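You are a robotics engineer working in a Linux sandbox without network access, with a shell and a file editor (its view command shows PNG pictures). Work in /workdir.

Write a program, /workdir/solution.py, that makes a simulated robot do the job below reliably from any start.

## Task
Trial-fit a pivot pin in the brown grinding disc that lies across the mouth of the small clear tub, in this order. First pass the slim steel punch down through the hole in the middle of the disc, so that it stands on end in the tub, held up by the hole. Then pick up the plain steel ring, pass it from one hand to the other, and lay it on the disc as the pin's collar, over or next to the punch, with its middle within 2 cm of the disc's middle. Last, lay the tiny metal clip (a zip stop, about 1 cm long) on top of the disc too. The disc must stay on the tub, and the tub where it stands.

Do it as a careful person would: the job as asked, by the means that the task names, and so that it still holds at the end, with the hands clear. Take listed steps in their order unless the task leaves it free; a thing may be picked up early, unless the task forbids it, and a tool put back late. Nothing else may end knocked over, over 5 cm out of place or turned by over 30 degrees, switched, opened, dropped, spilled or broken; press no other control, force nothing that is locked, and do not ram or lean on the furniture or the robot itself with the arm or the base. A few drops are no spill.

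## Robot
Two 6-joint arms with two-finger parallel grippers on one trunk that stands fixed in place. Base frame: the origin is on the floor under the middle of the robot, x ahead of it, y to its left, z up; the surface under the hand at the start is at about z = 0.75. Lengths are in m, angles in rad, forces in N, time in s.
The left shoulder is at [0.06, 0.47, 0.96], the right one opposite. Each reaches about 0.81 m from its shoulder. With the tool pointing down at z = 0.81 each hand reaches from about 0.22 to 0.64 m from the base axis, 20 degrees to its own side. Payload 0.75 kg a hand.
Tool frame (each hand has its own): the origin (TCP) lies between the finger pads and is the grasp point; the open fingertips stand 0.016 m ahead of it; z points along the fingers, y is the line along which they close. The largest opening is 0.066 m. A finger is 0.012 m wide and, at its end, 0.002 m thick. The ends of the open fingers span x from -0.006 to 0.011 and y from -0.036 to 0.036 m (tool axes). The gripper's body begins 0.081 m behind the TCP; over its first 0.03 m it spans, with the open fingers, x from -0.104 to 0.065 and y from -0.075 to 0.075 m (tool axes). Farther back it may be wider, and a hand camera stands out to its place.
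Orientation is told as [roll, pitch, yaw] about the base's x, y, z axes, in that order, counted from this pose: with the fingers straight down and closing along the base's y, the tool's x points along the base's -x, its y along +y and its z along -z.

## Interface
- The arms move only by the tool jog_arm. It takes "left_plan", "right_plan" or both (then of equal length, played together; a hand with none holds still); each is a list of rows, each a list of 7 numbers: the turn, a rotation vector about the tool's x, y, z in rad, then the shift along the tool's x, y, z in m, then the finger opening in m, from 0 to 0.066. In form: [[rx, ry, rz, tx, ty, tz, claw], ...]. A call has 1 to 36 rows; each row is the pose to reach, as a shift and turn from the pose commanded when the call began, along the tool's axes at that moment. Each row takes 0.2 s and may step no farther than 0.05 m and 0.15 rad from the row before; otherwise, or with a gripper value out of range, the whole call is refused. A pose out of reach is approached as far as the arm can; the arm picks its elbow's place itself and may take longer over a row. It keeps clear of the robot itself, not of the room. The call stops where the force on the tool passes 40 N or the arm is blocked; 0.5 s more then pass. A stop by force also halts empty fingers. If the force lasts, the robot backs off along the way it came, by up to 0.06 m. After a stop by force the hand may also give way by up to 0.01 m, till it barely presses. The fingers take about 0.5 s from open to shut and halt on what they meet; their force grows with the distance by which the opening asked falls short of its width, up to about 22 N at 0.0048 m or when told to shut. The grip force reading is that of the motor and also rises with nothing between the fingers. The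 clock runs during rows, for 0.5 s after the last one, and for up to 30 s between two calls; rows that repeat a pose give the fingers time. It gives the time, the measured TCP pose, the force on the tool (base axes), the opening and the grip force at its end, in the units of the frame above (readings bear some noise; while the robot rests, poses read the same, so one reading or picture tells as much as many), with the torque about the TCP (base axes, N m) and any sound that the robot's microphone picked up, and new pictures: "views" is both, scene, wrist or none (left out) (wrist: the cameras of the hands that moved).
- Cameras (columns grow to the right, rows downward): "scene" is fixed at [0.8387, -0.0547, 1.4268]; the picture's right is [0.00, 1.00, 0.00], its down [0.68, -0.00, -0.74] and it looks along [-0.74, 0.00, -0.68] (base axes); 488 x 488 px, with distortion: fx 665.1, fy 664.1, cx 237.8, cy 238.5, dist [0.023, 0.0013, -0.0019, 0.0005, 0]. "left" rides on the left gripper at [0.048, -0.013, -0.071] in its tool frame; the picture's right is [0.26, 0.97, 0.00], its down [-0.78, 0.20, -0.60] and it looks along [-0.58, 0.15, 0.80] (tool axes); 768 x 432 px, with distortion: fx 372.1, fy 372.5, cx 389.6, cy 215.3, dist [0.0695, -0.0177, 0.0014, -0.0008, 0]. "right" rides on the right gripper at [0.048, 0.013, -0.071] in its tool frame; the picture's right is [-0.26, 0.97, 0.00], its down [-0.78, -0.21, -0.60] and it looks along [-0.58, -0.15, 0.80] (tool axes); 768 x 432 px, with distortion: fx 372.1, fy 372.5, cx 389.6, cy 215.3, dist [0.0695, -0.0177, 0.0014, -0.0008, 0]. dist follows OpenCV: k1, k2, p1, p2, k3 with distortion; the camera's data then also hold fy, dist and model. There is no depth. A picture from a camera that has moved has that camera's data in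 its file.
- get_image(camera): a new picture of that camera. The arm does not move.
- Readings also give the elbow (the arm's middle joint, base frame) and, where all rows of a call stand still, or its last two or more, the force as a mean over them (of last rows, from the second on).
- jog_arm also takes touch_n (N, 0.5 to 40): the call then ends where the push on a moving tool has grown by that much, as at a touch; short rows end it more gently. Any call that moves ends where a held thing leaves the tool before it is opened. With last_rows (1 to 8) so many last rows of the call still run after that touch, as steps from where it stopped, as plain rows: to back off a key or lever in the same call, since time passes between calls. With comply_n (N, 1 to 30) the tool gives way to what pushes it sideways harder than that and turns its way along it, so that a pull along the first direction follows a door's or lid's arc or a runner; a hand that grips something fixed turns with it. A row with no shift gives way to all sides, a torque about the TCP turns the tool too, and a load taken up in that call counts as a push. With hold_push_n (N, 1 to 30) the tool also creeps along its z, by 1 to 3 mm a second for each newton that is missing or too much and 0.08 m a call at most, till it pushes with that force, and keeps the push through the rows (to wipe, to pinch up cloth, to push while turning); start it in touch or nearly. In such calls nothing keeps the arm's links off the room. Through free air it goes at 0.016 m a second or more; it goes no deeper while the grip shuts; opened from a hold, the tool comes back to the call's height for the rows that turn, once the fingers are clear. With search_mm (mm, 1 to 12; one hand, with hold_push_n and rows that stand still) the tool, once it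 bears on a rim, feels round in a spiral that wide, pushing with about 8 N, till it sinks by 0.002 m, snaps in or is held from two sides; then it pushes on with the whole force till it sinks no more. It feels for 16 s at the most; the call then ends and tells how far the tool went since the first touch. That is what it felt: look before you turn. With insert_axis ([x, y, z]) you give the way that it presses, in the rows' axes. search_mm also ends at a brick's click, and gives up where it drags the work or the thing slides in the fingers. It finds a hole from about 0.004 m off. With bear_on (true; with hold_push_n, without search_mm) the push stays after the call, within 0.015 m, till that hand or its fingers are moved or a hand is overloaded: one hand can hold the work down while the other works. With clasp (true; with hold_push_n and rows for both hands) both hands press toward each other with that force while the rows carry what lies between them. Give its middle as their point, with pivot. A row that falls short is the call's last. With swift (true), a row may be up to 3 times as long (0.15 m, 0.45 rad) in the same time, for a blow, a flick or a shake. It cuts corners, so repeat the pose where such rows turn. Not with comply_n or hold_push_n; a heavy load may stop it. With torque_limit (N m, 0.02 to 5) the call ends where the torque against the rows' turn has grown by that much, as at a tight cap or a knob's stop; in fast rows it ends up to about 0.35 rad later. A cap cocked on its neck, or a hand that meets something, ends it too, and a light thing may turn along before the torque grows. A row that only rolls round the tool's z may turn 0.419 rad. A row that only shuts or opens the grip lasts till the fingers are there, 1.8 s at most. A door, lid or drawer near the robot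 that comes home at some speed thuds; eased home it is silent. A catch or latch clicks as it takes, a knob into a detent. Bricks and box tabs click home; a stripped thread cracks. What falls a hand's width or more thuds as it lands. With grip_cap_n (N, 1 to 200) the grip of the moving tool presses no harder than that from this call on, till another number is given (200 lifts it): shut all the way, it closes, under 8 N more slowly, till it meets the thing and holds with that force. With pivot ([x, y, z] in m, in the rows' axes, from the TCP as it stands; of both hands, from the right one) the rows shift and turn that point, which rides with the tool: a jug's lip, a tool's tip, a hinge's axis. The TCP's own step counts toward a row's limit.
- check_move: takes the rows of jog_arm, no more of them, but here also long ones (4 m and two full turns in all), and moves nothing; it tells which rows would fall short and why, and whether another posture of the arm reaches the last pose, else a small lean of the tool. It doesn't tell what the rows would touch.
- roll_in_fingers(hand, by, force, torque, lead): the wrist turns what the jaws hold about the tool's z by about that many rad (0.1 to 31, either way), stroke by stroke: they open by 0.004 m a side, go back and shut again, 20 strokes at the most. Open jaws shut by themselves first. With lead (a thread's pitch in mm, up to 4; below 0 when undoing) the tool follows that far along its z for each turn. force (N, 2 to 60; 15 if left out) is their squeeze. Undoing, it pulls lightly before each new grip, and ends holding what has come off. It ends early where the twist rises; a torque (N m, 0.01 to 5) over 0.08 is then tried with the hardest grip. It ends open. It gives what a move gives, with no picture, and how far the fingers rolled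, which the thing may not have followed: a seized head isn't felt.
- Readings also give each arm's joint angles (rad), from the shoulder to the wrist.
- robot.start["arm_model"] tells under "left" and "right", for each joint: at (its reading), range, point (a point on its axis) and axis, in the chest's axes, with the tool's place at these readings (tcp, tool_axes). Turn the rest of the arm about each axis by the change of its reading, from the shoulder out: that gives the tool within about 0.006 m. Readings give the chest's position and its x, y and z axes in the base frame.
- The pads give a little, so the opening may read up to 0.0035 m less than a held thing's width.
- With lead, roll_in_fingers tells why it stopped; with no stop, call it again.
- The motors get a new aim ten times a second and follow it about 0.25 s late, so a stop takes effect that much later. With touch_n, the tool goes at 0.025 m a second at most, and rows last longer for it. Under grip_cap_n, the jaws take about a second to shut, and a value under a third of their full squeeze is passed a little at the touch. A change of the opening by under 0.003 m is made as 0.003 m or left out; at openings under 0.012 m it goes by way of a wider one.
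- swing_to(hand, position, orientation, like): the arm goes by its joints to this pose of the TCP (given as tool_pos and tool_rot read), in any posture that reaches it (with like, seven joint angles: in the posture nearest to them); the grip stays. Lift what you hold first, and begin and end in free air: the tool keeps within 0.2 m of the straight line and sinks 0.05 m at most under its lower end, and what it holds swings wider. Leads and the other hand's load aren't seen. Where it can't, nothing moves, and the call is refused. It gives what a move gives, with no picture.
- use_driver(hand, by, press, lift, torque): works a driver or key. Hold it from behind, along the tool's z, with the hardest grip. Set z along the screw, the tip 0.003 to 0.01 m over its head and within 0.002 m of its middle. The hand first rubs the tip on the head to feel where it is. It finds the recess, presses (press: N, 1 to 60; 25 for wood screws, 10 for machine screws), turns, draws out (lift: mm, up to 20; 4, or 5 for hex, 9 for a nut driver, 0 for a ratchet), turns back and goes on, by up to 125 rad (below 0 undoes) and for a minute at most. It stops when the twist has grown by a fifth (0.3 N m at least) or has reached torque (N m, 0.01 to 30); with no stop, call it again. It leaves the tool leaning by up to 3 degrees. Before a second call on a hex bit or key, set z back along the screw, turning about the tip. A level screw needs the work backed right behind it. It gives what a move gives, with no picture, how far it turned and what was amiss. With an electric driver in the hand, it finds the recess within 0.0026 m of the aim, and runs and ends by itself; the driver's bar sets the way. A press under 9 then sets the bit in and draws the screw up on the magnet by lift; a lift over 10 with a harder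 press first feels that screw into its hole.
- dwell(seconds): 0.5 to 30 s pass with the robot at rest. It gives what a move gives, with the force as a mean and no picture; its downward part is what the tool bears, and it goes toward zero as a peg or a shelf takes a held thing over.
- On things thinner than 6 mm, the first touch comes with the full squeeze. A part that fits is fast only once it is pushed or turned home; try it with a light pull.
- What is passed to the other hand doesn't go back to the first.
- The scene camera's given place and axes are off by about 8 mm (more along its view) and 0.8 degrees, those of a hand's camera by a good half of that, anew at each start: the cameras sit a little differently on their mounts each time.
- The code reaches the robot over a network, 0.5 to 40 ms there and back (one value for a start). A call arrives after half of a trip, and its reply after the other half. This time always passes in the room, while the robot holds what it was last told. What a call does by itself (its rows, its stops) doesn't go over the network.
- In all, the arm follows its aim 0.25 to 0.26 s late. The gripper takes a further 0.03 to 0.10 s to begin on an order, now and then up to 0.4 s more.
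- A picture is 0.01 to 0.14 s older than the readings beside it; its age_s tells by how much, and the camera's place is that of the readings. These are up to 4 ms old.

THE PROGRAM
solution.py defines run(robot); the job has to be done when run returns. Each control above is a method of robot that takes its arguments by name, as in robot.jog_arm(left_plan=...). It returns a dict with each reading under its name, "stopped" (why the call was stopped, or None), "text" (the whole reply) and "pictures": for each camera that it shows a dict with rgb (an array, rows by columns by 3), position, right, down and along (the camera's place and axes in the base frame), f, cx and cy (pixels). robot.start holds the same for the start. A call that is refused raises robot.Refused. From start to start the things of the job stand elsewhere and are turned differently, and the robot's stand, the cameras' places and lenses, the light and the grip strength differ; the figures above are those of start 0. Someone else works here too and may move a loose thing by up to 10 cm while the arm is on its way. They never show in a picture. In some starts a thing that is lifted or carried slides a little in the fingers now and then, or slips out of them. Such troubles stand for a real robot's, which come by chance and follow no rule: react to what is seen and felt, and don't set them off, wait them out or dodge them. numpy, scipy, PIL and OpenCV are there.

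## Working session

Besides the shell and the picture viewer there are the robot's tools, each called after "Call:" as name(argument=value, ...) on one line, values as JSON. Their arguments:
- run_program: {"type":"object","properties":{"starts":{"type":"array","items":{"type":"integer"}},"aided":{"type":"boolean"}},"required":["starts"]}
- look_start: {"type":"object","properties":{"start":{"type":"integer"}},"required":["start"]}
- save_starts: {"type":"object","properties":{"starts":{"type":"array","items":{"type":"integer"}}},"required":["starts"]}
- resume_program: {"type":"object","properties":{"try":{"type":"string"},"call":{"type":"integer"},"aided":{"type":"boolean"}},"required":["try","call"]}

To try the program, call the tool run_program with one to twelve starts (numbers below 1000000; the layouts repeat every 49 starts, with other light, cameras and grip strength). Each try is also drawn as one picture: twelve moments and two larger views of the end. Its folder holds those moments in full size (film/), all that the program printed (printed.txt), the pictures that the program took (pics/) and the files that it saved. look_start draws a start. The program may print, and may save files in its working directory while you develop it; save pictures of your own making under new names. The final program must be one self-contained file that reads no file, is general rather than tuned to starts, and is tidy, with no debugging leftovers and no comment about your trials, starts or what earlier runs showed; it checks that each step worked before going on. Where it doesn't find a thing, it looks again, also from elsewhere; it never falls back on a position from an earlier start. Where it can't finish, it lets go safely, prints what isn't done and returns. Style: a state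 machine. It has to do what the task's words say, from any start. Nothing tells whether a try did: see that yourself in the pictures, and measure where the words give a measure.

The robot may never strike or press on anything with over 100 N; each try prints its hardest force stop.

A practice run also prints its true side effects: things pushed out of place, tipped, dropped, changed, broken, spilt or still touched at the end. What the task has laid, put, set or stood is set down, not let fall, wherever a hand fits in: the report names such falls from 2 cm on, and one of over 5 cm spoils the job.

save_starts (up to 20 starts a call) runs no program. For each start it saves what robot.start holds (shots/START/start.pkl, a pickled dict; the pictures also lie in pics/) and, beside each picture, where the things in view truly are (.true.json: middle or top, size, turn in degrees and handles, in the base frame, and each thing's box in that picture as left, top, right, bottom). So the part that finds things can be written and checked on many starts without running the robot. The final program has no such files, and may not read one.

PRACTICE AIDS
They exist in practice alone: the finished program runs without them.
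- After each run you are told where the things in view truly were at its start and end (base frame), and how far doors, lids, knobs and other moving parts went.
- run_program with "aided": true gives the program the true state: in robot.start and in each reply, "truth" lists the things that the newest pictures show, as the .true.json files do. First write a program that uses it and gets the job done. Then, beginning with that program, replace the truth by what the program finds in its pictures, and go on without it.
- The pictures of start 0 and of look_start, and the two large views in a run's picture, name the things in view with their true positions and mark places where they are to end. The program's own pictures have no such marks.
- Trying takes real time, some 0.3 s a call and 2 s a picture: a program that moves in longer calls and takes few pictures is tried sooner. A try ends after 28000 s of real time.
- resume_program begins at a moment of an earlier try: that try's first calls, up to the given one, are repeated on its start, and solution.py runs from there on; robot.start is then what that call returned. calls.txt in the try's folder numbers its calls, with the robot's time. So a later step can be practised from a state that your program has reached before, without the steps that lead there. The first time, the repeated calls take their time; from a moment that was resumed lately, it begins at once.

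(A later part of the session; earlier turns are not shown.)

```bash
cd /workdir && wc -l src/* && cat src/10_base.py
```

```text
  405 src/10_base.py
  270 src/20_view.py
  145 src/25_shapes.py
  151 src/30_room.py
  193 src/40_eyes.py
  435 src/50_job.py
  117 src/dev.py
 1716 total
import itertools

import cv2
import numpy as np
from scipy import fft
from scipy.spatial.distance import cdist
from scipy.spatial.transform import Rotation

# Sizes of the work (m). Heights are in the base frame.
TABLE = 0.75
DISC_TOP, DISC_RADIUS, DISC_EDGE = TABLE + 0.0516, 0.0419, 0.0021
BUSH_RISE, BUSH_RADIUS, HOLE_RADIUS = 0.0015, 0.0146, 0.0076
TUB_RADIUS = 0.057
PUNCH_LENGTH, PUNCH_RADIUS = 0.064, 0.0035
PUNCH_PROFILE = ([-0.032, -0.029, -0.027, 0.017, 0.032], [0.0041, 0.0041, 0.0035, 0.0035, 0.0017])
PUNCH_PROUD = 0.0165  # how far the standing punch rises above the disc
RING_RADIUS, RING_WIRE = 0.0096, 0.0016
CLIP_LENGTH, CLIP_WIDTH, CLIP_HEIGHT = 0.0112, 0.0044, 0.003
PLATFORM_EDGE = np.array([0.195, 0.835])  # x and z of the front edge of the robot's own stand
BASE_RADIUS = 0.1  # of the foot of each arm
WELL_ON_TABLE = 0.44  # nearer to the robot than this, a thing that falls may go over the table's edge
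# Room left for the other things on the table: from this far right of the tub, or this far ahead, so high.
STORES = ((0.26, 0.73, TABLE + 0.08), (0.35, 0.78, TABLE + 0.135))

WIDE_OPEN = 0.066
FINGER_AHEAD = 0.016
PAD_AHEAD = 0.0014  # the pads touch this much before the visible fingertips do
TOOL_DOWN = np.diag([-1.0, 1.0, -1.0])
X, Y, Z = np.eye(3)


class Setback(Exception):
    """A step did not work out; the state machine decides how to go on."""
    weight = 1  # what it takes of the state machine's patience


class Lost(Setback):
    """A search of the whole table was in vain."""
    weight = 14


# --------------------------------------------------------------------------
# Geometry. Poses are 4 x 4 matrices.

def unit(v):
    return v / np.linalg.norm(v, axis=-1, keepdims=True)


def turn(vector):
    return cv2.Rodrigues(np.asarray(vector, float))[0]


def turn_of(matrix):
    return Rotation.from_matrix(matrix[:3, :3]).as_rotvec()


def pose(position=(0, 0, 0), axes=np.eye(3)):
    result = np.eye(4)
    result[:3, :3], result[:3, 3] = axes, position
    return result


def nudge(twist):
    """The pose that a shift (first three) and a turn (last three) lead to."""
    return pose(twist[:3], turn(twist[3:]))


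def inverse(frame):
    return pose(-frame[:3, 3] @ frame[:3, :3], frame[:3, :3].T)


def carry(frame, points):
    return np.asarray(points) @ frame[:3, :3].T + frame[:3, 3]


def shifted(frame, shift):
    return pose(frame[:3, 3] + shift, frame[:3, :3])


def gap(start, goal):
    """Shift and turn from one pose to another, in base axes."""
    return np.r_[goal[:3, 3] - start[:3, 3], turn_of(goal[:3, :3] @ start[:3, :3].T)]


def axes_along(z, x_hint):
    y = unit(np.cross(z, x_hint))
    return np.column_stack([np.cross(y, unit(z)), y, unit(z)])


def heading(angle):
    angle = np.asarray(angle, float)
    return np.stack([np.cos(angle), np.sin(angle), 0 * angle], -1)


def tool_axes(yaw, lean=0.0, roll=0.0):
    """Fingers down, swung by `lean` toward the heading `yaw`, then rolled about themselves."""
    return turn(yaw * Z) @ turn(-lean * Y) @ TOOL_DOWN @ turn(roll * Z)


def bearing(vector):
    return np.arctan2(vector[1], vector[0])


def apart(a, b):
    """Distance as seen from above."""
    return np.linalg.norm(np.asarray(a)[..., :2] - np.asarray(b)[..., :2], axis=-1)


def cheapest(options, surcharge):
    """Of (cost, choice) pairs, the choice that costs least with its surcharge; None if none will do."""
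    least, best = np.inf, None
    for cost, choice in sorted(options, key=lambda option: option[0]):
        if cost >= least:
            break
        cost += surcharge(choice)
        if cost < least:
            least, best = cost, choice
    return best


def robust_fit(residual, spread, scale=0.6, rounds=5):
    """Least squares with Cauchy weights; `spread` is how far each unknown may be from zero."""
    spread = np.asarray(spread, float)
    x = np.zeros(len(spread))
    for _ in range(rounds):
        r = residual(x * spread)
        jac = np.array([(residual((x + 1e-4 * d) * spread) - r) / 1e-4 for d in np.eye(len(x))])
        weighted = jac / (scale ** 2 + r ** 2)
        x -= np.linalg.solve(weighted @ jac.T + np.eye(len(x)), weighted @ r + x)
    return x * spread


# --------------------------------------------------------------------------
# Arms

class Chain:
    """Seven links joined by six joints, each of which turns about its own z."""

    def __init__(self, links):
        self.links = links

    def frames(self, q):
        result = [self.links[0]]
        for angle, link in zip(q, self.links[1:]):
            c, s = np.cos(angle), np.sin(angle)
            joint = np.array([[c, -s, 0, 0], [s, c, 0, 0], [0, 0, 1, 0], [0, 0, 0, 1]])
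            result.append(result[-1] @ joint @ link)
        return np.array(result)

    def end(self, q):
        return self.frames(q)[-1]

    def solve(self, goal, q, rounds=30):
        """Joint angles near q that reach the goal, or None."""
        weight = np.array([1, 1, 1, 0.3, 0.3, 0.3])
        for _ in range(rounds):
            frames = self.frames(q)
            error = gap(frames[-1], goal) * weight
            if np.linalg.norm(error) < 3e-5:
                return q
            axes, arms = frames[:6, :3, 2], frames[-1, :3, 3] - frames[:6, :3, 3]
            jac = np.c_[np.cross(axes, arms), axes] * weight
            step = np.linalg.solve(jac @ jac.T + 2e-5 * np.eye(6), jac @ error)
            q = q + step * min(1.0, 0.5 / np.abs(step).max())
        return None


def sweep(start, goal, detour):
    """Postures of a smooth move by the joints."""
    span = np.abs(goal - start) * [0.6, 0.6, 0.5, 0.2, 0.2, 0.2]
    parts = np.linspace(0, 1, int((np.linalg.norm(span) + detour) / 0.028) + 4)[1:, None]
    return list(start + (goal - start) * (3 * parts ** 2 - 2 * parts ** 3))


class Arm:
    """One arm. Its poses are true poses of the point midway between the fingertips.

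    `motor` is the chain as the robot believes it, `real` the calibrated one. The joints
    sag and stick, so each command runs ahead of its joint by the slack that it needs.
    """

    JOINTS = [0, 1, 3, 4, 5, 6]
    EASY_POSTURE = np.array([0.7, 0.3, 1.5, 0.0, 1.1, 0.0])
    MASSES = np.array([0.83, 0.49, 0.45, 0.13, 0.75])
    # Joint minus command while the joint goes up and down: at no load, and per N m of load.
    SLACK = np.array([[-2.5, -11.0, -4.6, -2.5, -3.0, -3.5], [2.5, 10.3, 2.3, 2.5, 3.0, 3.5]]) / 1000
    SLACK_PER_LOAD = np.array([[0.0, 2.0, 0.9, 10.0, 5.0, 0.0], [0.0, 4.1, 2.3, 10.0, 5.0, 0.0]]) / 1000

    def __init__(self, robot, readings, name):
        self.robot, self.readings, self.name = robot, readings, name
        self.side = 1 if name == "left" else -1
        model = robot.start["arm_model"][name]
        chest = pose(readings["chest position"], np.array(readings["chest axes"]).T)
        links, previous = [], inverse(chest)
        for j in self.JOINTS:
            axis = np.array(model["axis"][j])
            frame = pose(model["point"][j], axes_along(axis, np.eye(3)[np.abs(axis).argmin()]))
            links.append(inverse(previous) @ frame @ pose(axes=turn(-model["at"][j] * Z)))
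            previous = frame
        tool = pose(model["tcp"], Rotation.from_matrix(np.array(model["tool_axes"]).T).as_matrix())
        self.motor = Chain(links + [inverse(previous) @ tool])
        self.design = links + [self.motor.links[-1] @ pose(FINGER_AHEAD * Z)]
        self.real = Chain(self.design)
        self.limits = np.array(model["range"])[self.JOINTS] + [0.1, -0.1]
        self.limits[2] = 0.9, 2.4  # stretched out, friction reads as a large force; folded, it meets itself
        self.limits[4, 0] = 0.25
        self.shoulder = self.motor.frames(self.EASY_POSTURE)[1, :3, 3]
        self.slack_bias = np.zeros((2, 6))
        self.claw, self.squeeze, self.adrift = WIDE_OPEN, 200, True
        self.held = self.hold = None  # the shape in the fingers, and its frame in the tip's
        self.parked = self.posture(pose([0.32, 0.40 * self.side, 1.03], tool_axes(-0.25 * self.side)))
        self.solved = None, None  # the last pose reading, and the joint angles that go with it
        self.command = self.q
        self.camera = inverse(self.tip) @ View(robot.start["pictures"][name]).pose

    @property
    def q(self):
        """The joint angles, which the pose reading gives more finely than the encoders do."""
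        position = self.readings[self.name + "_tool_pos"]
        if position is not self.solved[0]:
            coarse = np.array(self.readings[self.name + "_joint angles"])[self.JOINTS]
            axes = Rotation.from_euler("xyz", self.readings[self.name + "_tool_rot"]).as_matrix()
            fine = self.motor.solve(pose(position, axes @ TOOL_DOWN), coarse)
            self.solved = position, coarse if fine is None else fine
        return self.solved[1]

    @property
    def tip(self):
        return self.real.end(self.q)

    @property
    def opening(self):
        return self.readings[self.name + "_opening"]

    def outward(self, point):
        """Heading from the shoulder to a point."""
        return bearing(point - self.shoulder)

    def within_limits(self, q, grace=0.0):
        return q is not None and np.all((q >= self.limits[:, 0] - grace) & (q <= self.limits[:, 1] + grace))

    def posture(self, goal):
        """Joint angles with the elbow up and the wrist unflipped that reach the goal, or None."""
        frames = self.real.frames(self.EASY_POSTURE)
        wrist = carry(goal @ inverse(frames[6]), frames[4, :3, 3])
        if np.linalg.norm(wrist - self.shoulder) > 0.585:
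            return None
        q = self.EASY_POSTURE.copy()
        q[5] = turn_of(inverse(frames[6]) @ goal) @ frames[6, :3, :3].T @ frames[5, :3, 2]
        q = self.real.solve(goal, q)
        if q is None:
            return None
        if q[4] < 0:
            q = q * [1, 1, 1, 1, -1, 1] + [0, 0, 0, np.pi, 0, np.pi]
        q = self.real.solve(goal, (q + np.pi) % (2 * np.pi) - np.pi)
        return q if self.within_limits(q) else None

    def strain(self, *tips):
        """How awkward these poses are for the arm; infinite if one is out of reach."""
        total = 0.0
        for tip in tips:
            q = self.posture(tip)
            if q is None:
                return np.inf
            excess = np.maximum([1.2 - q[2], 0.6 - q[4], abs(q[3]) - 1.2, abs(q[5]) - 2.2], 0)
            total += excess ** 2 @ [4, 2, 0.3, 0.5]
        return total

    def slack(self, q):
        frames = self.motor.frames(q)
        points, axes = frames[:6, :3, 3], frames[:6, :3, 2]
        centres = np.vstack([(points[1:5] + points[2:]) / 2, carry(frames[6], [-0.012, 0, -0.085])])
        borne = np.triu(np.ones((6, 5)), -1) * self.MASSES
        levers = borne @ centres - borne.sum(1, keepdims=True) * points
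        load = (np.cross(levers, -9.81 * Z) * axes).sum(1)
        return self.SLACK + self.SLACK_PER_LOAD * load + self.slack_bias

    def anchor(self, q):
        """Swings to a posture, after which the commanded pose is known exactly."""
        goal = self.motor.end(q)
        angles = Rotation.from_matrix(goal[:3, :3] @ TOOL_DOWN).as_euler("xyz")
        self.readings.update(self.robot.swing_to(hand=self.name, position=goal[:3, 3].tolist(),
                                                 orientation=angles.tolist(), like=np.insert(q, 2, 0).tolist()))
        self.command, self.adrift = q, False

    def send(self, rows, command):
        """Plays rows that end at a joint command, and makes sure that the arm has followed."""
        reply = self.robot.jog_arm(**{self.name + "_plan": rows}, grip_cap_n=self.squeeze)
        self.readings.update(reply)
        self.command = command
        if reply["stopped"] or "out of reach" in reply["text"] or np.abs(self.q - command).max() > 0.2:
            self.command, self.adrift = self.q, True
            raise Setback(f"the {self.name} arm was stopped: {reply['stopped'] or 'it fell short'}")

    def play(self, commands):
        """Sends joint commands as rows, in as many calls as that takes."""
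        pending = [self.command]
        for q in commands:
            step = gap(self.motor.end(pending[-1]), self.motor.end(q))
            parts = int(max(np.linalg.norm(step[:3]) / 0.04, np.linalg.norm(step[3:]) / 0.13)) + 1
            pending.extend(np.linspace(pending[-1], q, parts + 1)[1:])
        del pending[0]
        while pending:
            origin, rows = inverse(self.motor.end(self.command)), []
            while pending and len(rows) < 36 and (not rows or np.linalg.norm(rows[-1][:3]) < 2.7):
                command = pending.pop(0)
                step = origin @ self.motor.end(command)
                rows.append([*turn_of(step).tolist(), *step[:3, 3].tolist(), float(self.claw)])
            self.send(rows, command)

    def follow(self, path, free=True):
        """Leads the joints along a path; in free air their slack is learnt on the way."""
        start, previous, commands = self.q, self.q, [self.command]
        direction = np.zeros(6)
        for q in path:
            moving = np.abs(q - previous) > 4e-4
            direction = np.where(moving, np.sign(q - previous), direction)
            slack = self.slack(q)
            ahead = np.where(direction > 0, slack[0], slack[1])
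            if len(commands) == 1:
                take_up = previous - ahead - 0.002 * direction
                commands.append(np.where(direction * (take_up - commands[0]) > 0, take_up, commands[0]))
            commands.append(np.where(moving, q - ahead, commands[-1]))
            previous = np.where(moving, q, previous)
        self.play(commands[1:] + commands[-1:])
        if free:
            surprise = self.q - self.command - ahead
            slid = np.abs(self.q - start) > 0.004
            for row, sign in enumerate((1, -1)):
                self.slack_bias[row] += np.where(slid & (direction == sign), 0.4 * surprise, 0)

    def line(self, goal, pace):
        """Postures along the straight way to the goal, `pace` metres apart."""
        start, q, path = self.tip, self.q, []
        step = gap(start, goal)
        count = int(max(np.linalg.norm(step[:3]), 0.2 * np.linalg.norm(step[3:])) / pace) + 1
        for part in np.linspace(0, 1, count + 1)[1:]:
            q = self.real.solve(pose(start[:3, 3] + part * step[:3],
                                     turn(part * step[3:]) @ start[:3, :3]), q)
            if q is None:
                raise Setback(f"the {self.name} arm cannot reach that far")
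            path.append(q)
        return path

    def glide(self, goal, pace=0.01, free=True):
        self.follow(self.line(goal, pace), free)

    def settle(self, goal, pace=0.01, within=0.001):
        """Glides to the goal and corrects until the fingertips are there."""
        for _ in range(4):
            self.glide(goal, pace)
            if np.linalg.norm(gap(self.tip, goal)[:3]) < within:
                break

    def lower(self, goal, pace):
        """Glides down to the goal and tells how far above it the hand was held up."""
        self.glide(goal, pace, free=False)
        return self.tip[2, 3] - goal[2, 3]

    def front(self):
        """Points on the fingers and on what they hold, in the tip frame."""
        load = [carry(self.hold, self.held.body)] if self.held else []
        return np.vstack([finger_points(self.opening)] + load)

    def hull(self):
        """Points on the hand and along the forearm."""
        frames = self.real.frames(self.q)
        forearm = np.linspace(frames[2, :3, 3], frames[4, :3, 3], 18)
        return np.vstack([carry(frames[6], np.vstack([HAND_BODY, finger_points(self.opening)])), forearm])

    def fits(self, shape):
        """Whether the shut fingers stand as far apart as a good grip on the thing leaves them."""
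        return shape.widths[0] < self.opening < shape.widths[1]

    def check_grip(self):
        if not self.fits(self.held):
            raise Setback(f"the {self.held.name} is not well held: the fingers read {self.opening:.4f} m")

    def let_go(self, widen=0.014):
        self.held = None
        self.grip(min(self.opening + widen, WIDE_OPEN))

    def grip(self, width, steps=1):
        """Opens or shuts the fingers, the more slowly the more steps it takes."""
        widths = np.linspace(self.opening, width, steps + 1)[1:].tolist() + [width] * 2
        self.claw = width
        self.send([[0, 0, 0, 0, 0, 0, min(float(w), WIDE_OPEN)] for w in widths], self.command)

    def relax(self):
        """Lets the commands lie in the middle of the slack, so that the hand presses on nothing."""
        self.play([self.q - self.slack(self.q).mean(0)] * 2)

    def gaze(self):
        """A frame at the camera whose z passes the fingers: between them, or over them if they are shut."""
        return self.camera @ pose(axes=turn((0.34 if self.held else 0.1) * X))

    def facing(self, axes, target, away):
        """The pose, turned as given, from which the camera gazes at the target."""
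        return pose(target - axes @ carry(self.gaze(), away * Z), axes)

    def look(self):
        view = View(self.robot.get_image(camera=self.name)["pictures"][self.name], self.tip @ self.camera)
        view.arm, view.q, view.opening = self, self.q, self.opening
        view.mask_fingers(self.tip, self.opening)
        return view
```

```bash
cd /workdir && cat src/20_view.py src/25_shapes.py
```

```text
# --------------------------------------------------------------------------
# Pictures

def sample(image, pixels):
    """Bilinear look-up at any array of pixels; NaN outside the picture."""
    flat = np.asarray(pixels, np.float32).reshape(-1, pixels.shape[-2], 2)
    values = cv2.remap(image, flat[..., 0], flat[..., 1], cv2.INTER_LINEAR,
                       borderMode=cv2.BORDER_CONSTANT, borderValue=(np.nan,) * 4)
    return values.reshape(pixels.shape[:-1] + image.shape[2:])


def blur(image, sigma):
    return cv2.GaussianBlur(image, (0, 0), sigma)


def finger_corners(opening, side):
    """In the tip frame: a finger's outer and two inner end corners, and two edges that run back."""
    mirror = np.array([1, side, 1])
    corners = np.array([[0.00475, 0.00165, 0.0005], [0.0049, 0.0001, 0.0002], [-0.0049, -0.0001, -0.0002]])
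    edges = np.array([[0.202, 0.435, -1], [-0.362, 0.101, -1]])
    return (corners + opening / 2 * Y) * mirror, edges * mirror


def features(rgb, span):
    """Three channels: the edge direction as a doubled angle, and the green sheen of steel.

    With a `span` (pixels) the picture is taken to show the table: the sheen is measured against
    that much of it, and edges that get browner as they get darker (joints, stains) are left out.
    """
    grey = rgb.mean(-1)
    green = blur((rgb[..., 1] - rgb[..., 0]) / (grey + 0.1), 0.9)
    shade = np.array(np.gradient(blur(grey, 0.6))) / (blur(grey, 4) + 0.15)
    tint = np.array(np.gradient(green))
    down, across = np.stack([shade, 2.5 * tint], 1)
    power = blur((down ** 2 + across ** 2).sum(0), 0.6)
    edges = blur(np.dstack([(down ** 2 - across ** 2).sum(0), -2 * (across * down).sum(0)]), 0.6)
    edges /= (power + 0.4 * blur(power, 3) + max(3 * np.median(power), 0.015 ** 2))[..., None]
    if not span:
        return np.dstack([edges, 0 * green])
    table = cv2.medianBlur(np.uint8(np.clip(128 + 600 * green, 0, 255)), span | 1)
    sheen = (green - (table.astype(np.float32) - 128) / 600) / 0.04
    steely = np.clip(1 + blur(sheen, 1.2), 0, 1)
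    return np.dstack([edges * steely[..., None], np.clip(sheen, 0, 1)])


class View:
    """A picture, white-balanced on the table, and the camera that took it."""

    def __init__(self, picture, camera=None):
        axes = Rotation.from_matrix(np.array([picture[k] for k in ("right", "down", "along")]).T)
        self.pose = pose(picture["position"], axes.as_matrix()) if camera is None else camera
        self.focus = np.array([picture["f"], picture.get("fy", picture["f"])])
        self.middle = np.array([picture["cx"], picture["cy"]])
        self.distortion = np.array(picture.get("dist", np.zeros(5)), float)
        rgb = picture["rgb"].astype(np.float32)
        level = rgb.mean(-1)
        white = np.median(rgb[level >= np.percentile(level, 65)], axis=0)
        self.rgb = rgb / np.maximum(white, 1).astype(np.float32)
        self.grey = blur(self.rgb.mean(-1), 0.8)
        self.hidden = np.zeros(level.shape, np.float32)  # NaN where something is in the way
        self.arm = self.q = self.opening = self.field = None

    @property
    def eye(self):
        return self.pose[:3, 3]

    def project(self, points):
        v = (np.asarray(points) - self.eye) @ self.pose[:3, :3]
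        flat = v[..., :2] / np.maximum(v[..., 2:], 1e-3)
        x, y = np.clip(flat[..., 0], -1.3, 1.3), np.clip(flat[..., 1], -0.8, 0.8)  # the lens model holds no farther
        k1, k2, p1, p2, k3 = self.distortion
        r = x * x + y * y
        gain = r * (k1 + r * (k2 + r * k3))
        bend = np.stack([x * gain + 2 * p1 * x * y + p2 * (r + 2 * x * x),
                         y * gain + 2 * p2 * x * y + p1 * (r + 2 * y * y)], -1)
        return (flat + bend) * self.focus + self.middle

    def mask(self, points):
        """Hides the convex body that the points span."""
        points = points[(points - self.eye) @ self.pose[:3, 2] > 0.01]
        if len(points):
            mask = np.zeros(self.hidden.shape, np.uint8)
            cv2.fillConvexPoly(mask, cv2.convexHull(np.int32(self.project(points))), 1)
            self.hidden[cv2.dilate(mask, np.ones((7, 7), np.uint8)) > 0] = np.nan

    def mask_fingers(self, tip, opening):
        reach = np.linspace(0, 0.075, 10)[:, None]
        for side in (-1, 1):
            (outer, near, far), (back_outer, back_far) = finger_corners(opening, side)
            self.mask(carry(tip, np.vstack([outer + reach * back_outer, near, far + reach * back_far])))

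    def read(self, place=None):
        """Works out the features, as of a surface if a place on it is given."""
        span = 0 if place is None else round(0.03 * self.focus[0] / np.linalg.norm(place - self.eye))
        self.field = features(self.rgb, span) + self.hidden[..., None]
        return self

    def sees(self, points):
        """The share of the points that show in the picture."""
        return np.isfinite(self.plan(self.hidden, np.atleast_2d(points))).mean(-1)

    def plan(self, image, grid):
        """The image as it lies on a grid of points; NaN where they cannot be seen."""
        hidden = self.hidden if image.ndim == 2 else self.hidden[..., None]
        return sample(image + hidden, self.project(grid))


def level_grid(middle, half, step):
    """Points on a level square; rows run along x, columns along y."""
    span = np.arange(-round(half / step), round(half / step) + 1) * step
    return middle + span[:, None, None] * X + span[None, :, None] * Y


def edge_normals(view, points, tangents, outwards):
    pixels = view.project(points)
    along = unit(view.project(points + 1e-4 * tangents) - pixels)
    normals = along[:, ::-1] * [1, -1]
    facing = ((view.project(points + 1e-4 * outwards) - pixels) * normals).sum(1)
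    return pixels, normals * np.where(facing < 0, -1, 1)[:, None]


def trace_edges(image, pixels, normals, reach, least):
    """The steepest rise along each normal: where it is, and whether it is steep enough."""
    steps = np.arange(-reach, reach + 0.1, 0.5)
    rise = np.gradient(sample(image, pixels[:, None] + steps[:, None] * normals[:, None]), 0.5, axis=1)
    seen = np.isfinite(rise)
    rise = np.where(seen, rise, -1.0)
    rows, best = np.arange(len(rise)), np.clip(rise.argmax(1), 1, len(steps) - 2)
    before, peak, after = (rise[rows, best + k] for k in (-1, 0, 1))
    fine = np.clip(0.5 * (before - after) / np.minimum(before - 2 * peak + after, -1e-9), -1, 1)
    good = (peak > least) & seen[rows, best - 1] & seen[rows, best + 1]
    return pixels + (steps[best] + 0.5 * fine)[:, None] * normals, good


def fit_outline(view, image, frame, outline, reaches, spread, least):
    """Moves a frame until its outline (points, tangents, bright sides) lies on the image's edges.

    Returns the frame and the share of the outline that is confirmed.
    """
    twist = np.zeros(6)
    for reach in reaches:
        now = frame @ nudge(twist)
        points, tangents, outwards = outline(now)
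        pixels, normals = edge_normals(view, carry(now, points), tangents @ now[:3, :3].T,
                                       outwards @ now[:3, :3].T)
        found, good = trace_edges(image, pixels, normals, reach, least)

        def misses(x):
            return ((view.project(carry(frame @ nudge(x), points)) - found) * normals).sum(1)[good]

        twist = robust_fit(misses, spread, scale=max(0.5, reach / 6))
    return frame @ nudge(twist), np.sum(np.abs(misses(twist)) < 1.0) / len(points)


def find_fingers(views):
    """Where the camera sits in the tip frame, from views with the hand wide open, or None.

    The fingers are black and do not move in the picture, so they stay dark in all views.
    """
    view = views[-1]
    image = np.minimum(np.max([v.grey for v in views], axis=0), 0.8)
    parts = []
    for side in (-1, 1):
        (outer, near, far), (back_outer, back_far) = finger_corners(view.opening, side)
        for start, along, outward, span in ((outer, back_outer, X + side * Y, (0.002, 0.022, 14)),
                                            (near, far - near, Z, (0.15, 0.85, 10)),
                                            (far, back_far, -X, (0.002, 0.03, 14))):
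            parts += [(start + s * along, unit(along), outward) for s in np.linspace(*span)]
    outline = tuple(map(np.array, zip(*parts)))
    tip = view.pose @ inverse(view.arm.camera)
    _, normals = edge_normals(view, carry(tip, outline[0]), *(a @ tip[:3, :3].T for a in outline[1:]))
    shifts = np.mgrid[-0.018:0.0181:0.0012, -0.018:0.0181:0.0012, -0.018:0.0181:0.003].reshape(3, -1).T
    pixels, soft = view.project(carry(tip, outline[0] + shifts[:, None])), blur(image, 2)
    contrast = np.nansum(sample(soft, pixels + 3 * normals) - sample(soft, pixels - 3 * normals), axis=1)
    tip, share = fit_outline(view, image, tip @ pose(shifts[contrast.argmax()]), lambda _: outline,
                             (8, 4, 2), [0.01] * 3 + [0.008] * 3, 0.03)
    return inverse(tip) @ view.pose if share > 0.7 else None


def spot_disc(view, middle, half):
    """Roughly where a dark brown disc with a pale middle lies near a point, or None."""
    step = 0.002
    grid = level_grid(np.r_[middle[:2], DISC_TOP], half + 0.055, step)
    rgb = view.plan(blur(view.rgb, 1.0), grid)
    grey = rgb.mean(-1)
    with np.errstate(invalid="ignore"):
        brown = (grey < 0.6) & (rgb[..., 0] - rgb[..., 2] > 0.1 * (grey + 0.05))
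        pale = grey > 0.45
    radius = np.linalg.norm(level_grid(np.zeros(3), 0.054, step), axis=-1)
    face, around = (radius > 0.018) & (radius < 0.039), (radius > 0.045) & (radius < 0.054)

    def share(mask, zone):
        return cv2.filter2D(mask.astype(np.float32), -1, zone / zone.sum(), borderType=cv2.BORDER_CONSTANT)

    score = (share(brown, face) - share(pale & ~brown, face) - share(brown, around)
             - 0.3 * share(brown, radius < 0.012))
    best = np.unravel_index(score.argmax(), score.shape)
    return grid[best] if score[best] > 0.3 else None


def fit_disc(view, middle, tilt):
    """The frame of the disc's top face, fitted to its rim and its bush, and the share confirmed."""
    def outline(frame):
        rim, bush = (heading(np.linspace(0, 2 * np.pi, n, endpoint=False)) for n in (110, 50))
        near = (rim * (carry(inverse(frame), view.eye) - DISC_RADIUS * rim)).sum(1) > 0
        points = np.vstack([DISC_RADIUS * rim - DISC_EDGE * near[:, None] * Z,
                            BUSH_RADIUS * bush + BUSH_RISE * Z])
        outwards = np.vstack([rim, -bush])
        return points, np.cross(outwards, Z), outwards

    scale = view.focus[0] / np.linalg.norm(middle - view.eye)
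    return fit_outline(view, view.grey + view.hidden, pose(middle), outline,
                       (round(0.006 * scale) + 2, 6, 3, 2), [0.02] * 3 + [tilt, tilt, 1e-6], 0.012)


def find_disc(view, near, tilt=0.02):
    """The frame of the disc, at a place or some way from it, or None."""
    fits = [fit_disc(view, middle, tilt) for middle in (near, spot_disc(view, near, 0.13)) if middle is not None]
    frame, share = max(fits, key=lambda fit: fit[1])
    return frame if share > 0.4 else None


# --------------------------------------------------------------------------
# Calibration

# How far each link may be off: shift and turn in the frame of its joint, the last at the tip.
LINK_SPREAD = np.array([[0.003, 0.003, 0.003, 0.008, 0.008, 0.020],
                        [0.001, 0.001, 0.001, 0.003, 0.003, 0.020],
                        [0.001, 0.001, 0.001, 0.003, 0.003, 0.025],
                        [0.001, 0.001, 0.001, 0.003, 0.003, 0.050],
                        [0.001, 0.001, 0.001, 0.003, 0.003, 0.045],
                        [0.001, 0.001, 0.001, 0.003, 0.003, 0.070],
                        [0.004, 0.004, 0.004, 0.005, 0.005, 0.005]])


def calibrate(arms, sightings, disc):
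    """Fits both arms' links, and the disc's place, to sightings of the level disc.

    A sighting is (arm, joint angles, the disc's frame in the camera's). Returns the place.
    """
    size = LINK_SPREAD.size
    spread = np.r_[np.tile(LINK_SPREAD.ravel(), len(arms)), 0.02, 0.02]
    noise = np.array([0.0007, 0.0007, 0.0007, 0.006, 0.006])
    x = np.zeros(len(spread))
    for done in range(9):
        errors = (x * spread)[:-2].reshape(len(arms), 7, 6)
        for arm, twists in zip(arms, errors):
            arm.real = Chain([link @ nudge(twist) for link, twist in zip(arm.design, twists)])
        place = disc + np.r_[(x * spread)[-2:], 0]
        normal, slope = np.eye(len(x)), x.copy()
        for arm, q, seen in sightings:
            frames = arm.real.frames(q)
            found = frames[-1] @ arm.camera @ seen
            r = np.r_[found[:3, 3] - place, found[:2, 2]] / noise
            axes = frames[:, :3, :3].transpose(0, 2, 1)
            by_link = np.zeros((7, 6, 5))
            by_link[:, :3, :3] = axes
            by_link[:, 3:, :3] = np.cross(axes, (found[:3, 3] - frames[:, :3, 3])[:, None])
            by_link[:, 3:, 3:] = np.cross(axes, found[:3, 2])[..., :2]
            jac = np.zeros((len(x), 5))
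            jac[arms.index(arm) * size:][:size] = by_link.reshape(size, 5)
            jac[-2:, :2] = -np.eye(2)
            jac *= spread[:, None] / noise
            weight = 1 if done < 3 else 1 / (1 + r @ r / 15)
            normal += weight * jac @ jac.T
            slope += weight * jac @ r
        x -= np.linalg.solve(normal, slope)
    return place


# --------------------------------------------------------------------------
# Finding the steel things. They mirror the room, so their brightness tells nothing.

class Shape:
    """Marks on and around a thing, in its own frame, that are matched against a picture's features.

    A mark lies beside a point of a stroke, by its offset as seen from the camera. It weighs, for
    or against the thing, an edge that runs along the stroke and the sheen of steel.
    `height` is that of its middle where it lies, `yaws` are the turns that make it look different,
    and `widths` are the least and most that the fingers read when they hold it well.
    """

    def __init__(self, name, strokes, height=0.0, yaws=(0,), widths=None, squeeze=200):
        self.name, self.height, self.yaws, self.widths, self.squeeze = name, height, yaws, widths, squeeze
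        self.body = np.vstack([points for points, _, _, by_edge, _ in strokes if by_edge > 0])
        marks = np.vstack([np.column_stack([points, np.broadcast_to(tangents, points.shape),
                                            np.broadcast_to(offset, len(points)),
                                            np.tile(weights, (len(points), 1)) / len(points) / len(offsets)])
                           for points, tangents, offsets, *weights in strokes for offset in offsets])
        self.points, self.tangents, self.offsets, self.by_edge, self.by_sheen = (
            marks[:, :3], marks[:, 3:6], marks[:, 6], marks[:, 7], marks[:, 8])

    def marks(self, frames, eye):
        axes = frames[:, :3, :3].transpose(0, 2, 1)
        points, tangents = self.points @ axes + frames[:, None, :3, 3], self.tangents @ axes
        return points + self.offsets[:, None] * unit(np.cross(tangents, points - eye)), tangents

    def scores(self, view, frames):
        """How well each of the frames explains the picture: about 1 at best, 0 by chance."""
        points, tangents = self.marks(frames, view.eye)
        pixels = view.project(points)
        u, v = unit(view.project(points + 1e-4 * tangents) - pixels).transpose(2, 0, 1)
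        seen = np.nan_to_num(sample(view.field, pixels))
        match = seen[..., 0] * (u * u - v * v) + seen[..., 1] * 2 * u * v
        match = np.where(self.by_edge < 0, np.maximum(match, 0), match)
        return match @ self.by_edge + seen[..., 2] @ self.by_sheen

    def refine(self, views, frame, spread, count, trust=0.0):
        """The best frame within `spread` (shifts and turns in its own axes) and its score.

        `trust` is the score that it costs to go to the end of the spread.
        """
        chance, best = np.random.default_rng(0), np.zeros((1, 6))
        for shrink, keep in ((1, 24), (0.4, 12), (0.2, 6), (0.1, 3), (0.04, 1)):
            strides = chance.uniform(-shrink, shrink, (count, 6)) * chance.uniform(0.4, 1, (count, 1))
            parts = best[np.arange(count) % len(best)] + strides
            parts[:len(best)] = best
            parts = np.clip(parts, -1.2, 1.2) * (np.array(spread) > 0)
            twists, moves = parts * spread, np.tile(np.eye(4), (count, 1, 1))
            moves[:, :3, 3], moves[:, :3, :3] = twists[:, :3], Rotation.from_rotvec(twists[:, 3:]).as_matrix()
            scores = np.mean([self.scores(view, frame @ moves) for view in views], axis=0)
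            order = np.argsort(trust * (parts ** 2).sum(1) - scores)
            best, count = parts[order[:keep]], max(count // 2, 100)
        return frame @ moves[order[0]], scores[order[0]]

    def candidates(self, view, middle, half, count):
        """The likeliest frames of the thing lying level near a point, best first, with scores."""
        step = 0.0008
        grid = level_grid(middle + self.height * Z, half + 0.04, step)
        rgb = view.plan(view.rgb, grid)
        unseen = np.isnan(rgb[..., :1])
        plan = blur(features(np.where(unseen, np.float32(1), rgb), 40), 0.7)
        plan *= 1 - cv2.dilate(np.uint8(unseen), np.ones((5, 5), np.uint8))[..., None]
        size = (fft.next_fast_len(len(plan)),) * 2
        spectrum, best, turns = fft.rfft2(plan.transpose(2, 0, 1), size), -np.ones(plan.shape[:2]), 0
        for yaw in self.yaws:
            (points,), (tangents,) = self.marks(pose(axes=turn(yaw * Z))[None], Z)
            v, u, _ = tangents.T
            kernel = np.zeros(size + (3,), np.float32)
            np.add.at(kernel, tuple(np.round(points[:, :2] / step).astype(int).T),
                      np.c_[self.by_edge * (u * u - v * v), self.by_edge * 2 * u * v, self.by_sheen])
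            score = fft.irfft2((spectrum * fft.rfft2(kernel.transpose(2, 0, 1)).conj()).sum(0), size)
            score = score[:len(plan), :len(plan)]
            turns, best = np.where(score > best, yaw, turns), np.maximum(score, best)
        found = []
        view.read(middle)
        for _ in range(count):
            peak = np.unravel_index(best.argmax(), best.shape)
            best[np.linalg.norm(grid - grid[peak], axis=-1) < 0.012] = -1
            found.append(max((self.refine([view], pose(grid[peak], turn((turns[peak] + flip) * Z)),
                                          [0.004, 0.002, 0, 0, 0, 0.12], 300)
                              for flip in (0, np.pi)), key=lambda fit: fit[1]))
        return sorted(found, key=lambda fit: -fit[1])


def punch_shape():
    """Its x runs from the head to the tip."""
    half, clear = PUNCH_LENGTH / 2, 0.002
    along = np.linspace(-half + 0.001, half - 0.001, 32)
    axis, radius = along[:, None] * X, np.interp(along, *PUNCH_PROFILE)
    ends = np.array([-half * X, half * X])
    beyond = np.vstack([ends * stretch for stretch in (1.07, 1.15, 1.25, 1.4)])
    strokes = [
        (axis, X, [radius, -radius], 0.8, 0),
        (axis, X, [0.65 * radius, -0.65 * radius], 0, 0.5),
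        (axis, X, [radius + clear, -radius - clear], -0.4, -0.4),
        (beyond, X, [-0.003, -0.001, 0.001, 0.003], -0.3, -0.3),
        (axis[-4:], X, [0.0033, -0.0033], -0.08, -0.08),
        (axis[:4], X, [0.0033, -0.0033], 0.04, 0.08),
        (ends, Y, [0], 0.08, 0)]
    return Shape("punch", strokes, PUNCH_RADIUS, np.radians(np.arange(0, 180, 6)), (0.005, 0.0095))


def head_shape():
    """What shows of the punch above the disc. Its x runs down from the flat top."""
    along = np.linspace(0.001, 0.012, 12)
    axis, radius = along[:, None] * X, np.interp(along - PUNCH_LENGTH / 2, *PUNCH_PROFILE)
    outward = heading(np.linspace(0, 2 * np.pi, 20, endpoint=False))[:, ::-1]
    strokes = [
        (axis, X, [radius, -radius], 0.6, 0),
        (radius[0] * outward, np.cross(X, outward), [0], 0.4, 0),
        (axis, X, [radius + 0.002, -radius - 0.002], -0.3, 0)]
    return Shape("head of the punch", strokes)


def ring_shape():
    """Its z is its axis."""
    outward = heading(np.linspace(0, 2 * np.pi, 36, endpoint=False))
    wire, along = RING_RADIUS * outward, np.cross(Z, outward)
    strokes = [
        (wire, along, [RING_WIRE, -RING_WIRE], 1.0, 0),
        (wire, along, [0.001, -0.001], 0, 0.5),
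        (wire, along, [RING_WIRE + 0.002, -RING_WIRE - 0.002], -0.4, -0.5)]
    return Shape("ring", strokes, RING_WIRE, widths=(0.0185, 0.025), squeeze=8)


def clip_shape():
    """Its x runs along it; what shows is its flat top."""
    strokes, top = [], CLIP_HEIGHT / 2 * Z
    for along, across, length, width, weight in ((X, Y, CLIP_LENGTH, CLIP_WIDTH, 0.3),
                                                 (Y, X, CLIP_WIDTH, CLIP_LENGTH, 0.2)):
        line = np.linspace(-0.42, 0.42, 7)[:, None] * length * along + top
        for out in (across, -across):
            edge = line + width / 2 * out
            beyond = edge[[0, 0, -1, -1]] + np.array([[-0.005], [-0.003], [0.003], [0.005]]) * along
            strokes += [(edge, along, [0], weight, 0),
                        (edge - 0.001 * out, along, [0], 0, 0.5 * weight),
                        (edge + 0.0035 * out, along, [0], -0.4 * weight, -0.4 * weight),
                        (beyond, along, [0], -0.6 * weight, -0.4 * weight)]
    return Shape("clip", strokes, CLIP_HEIGHT / 2, np.radians(np.arange(0, 180, 15)), (0.0012, 0.014))


PUNCH, HEAD, RING, CLIP = punch_shape(), head_shape(), ring_shape(), clip_shape()
```

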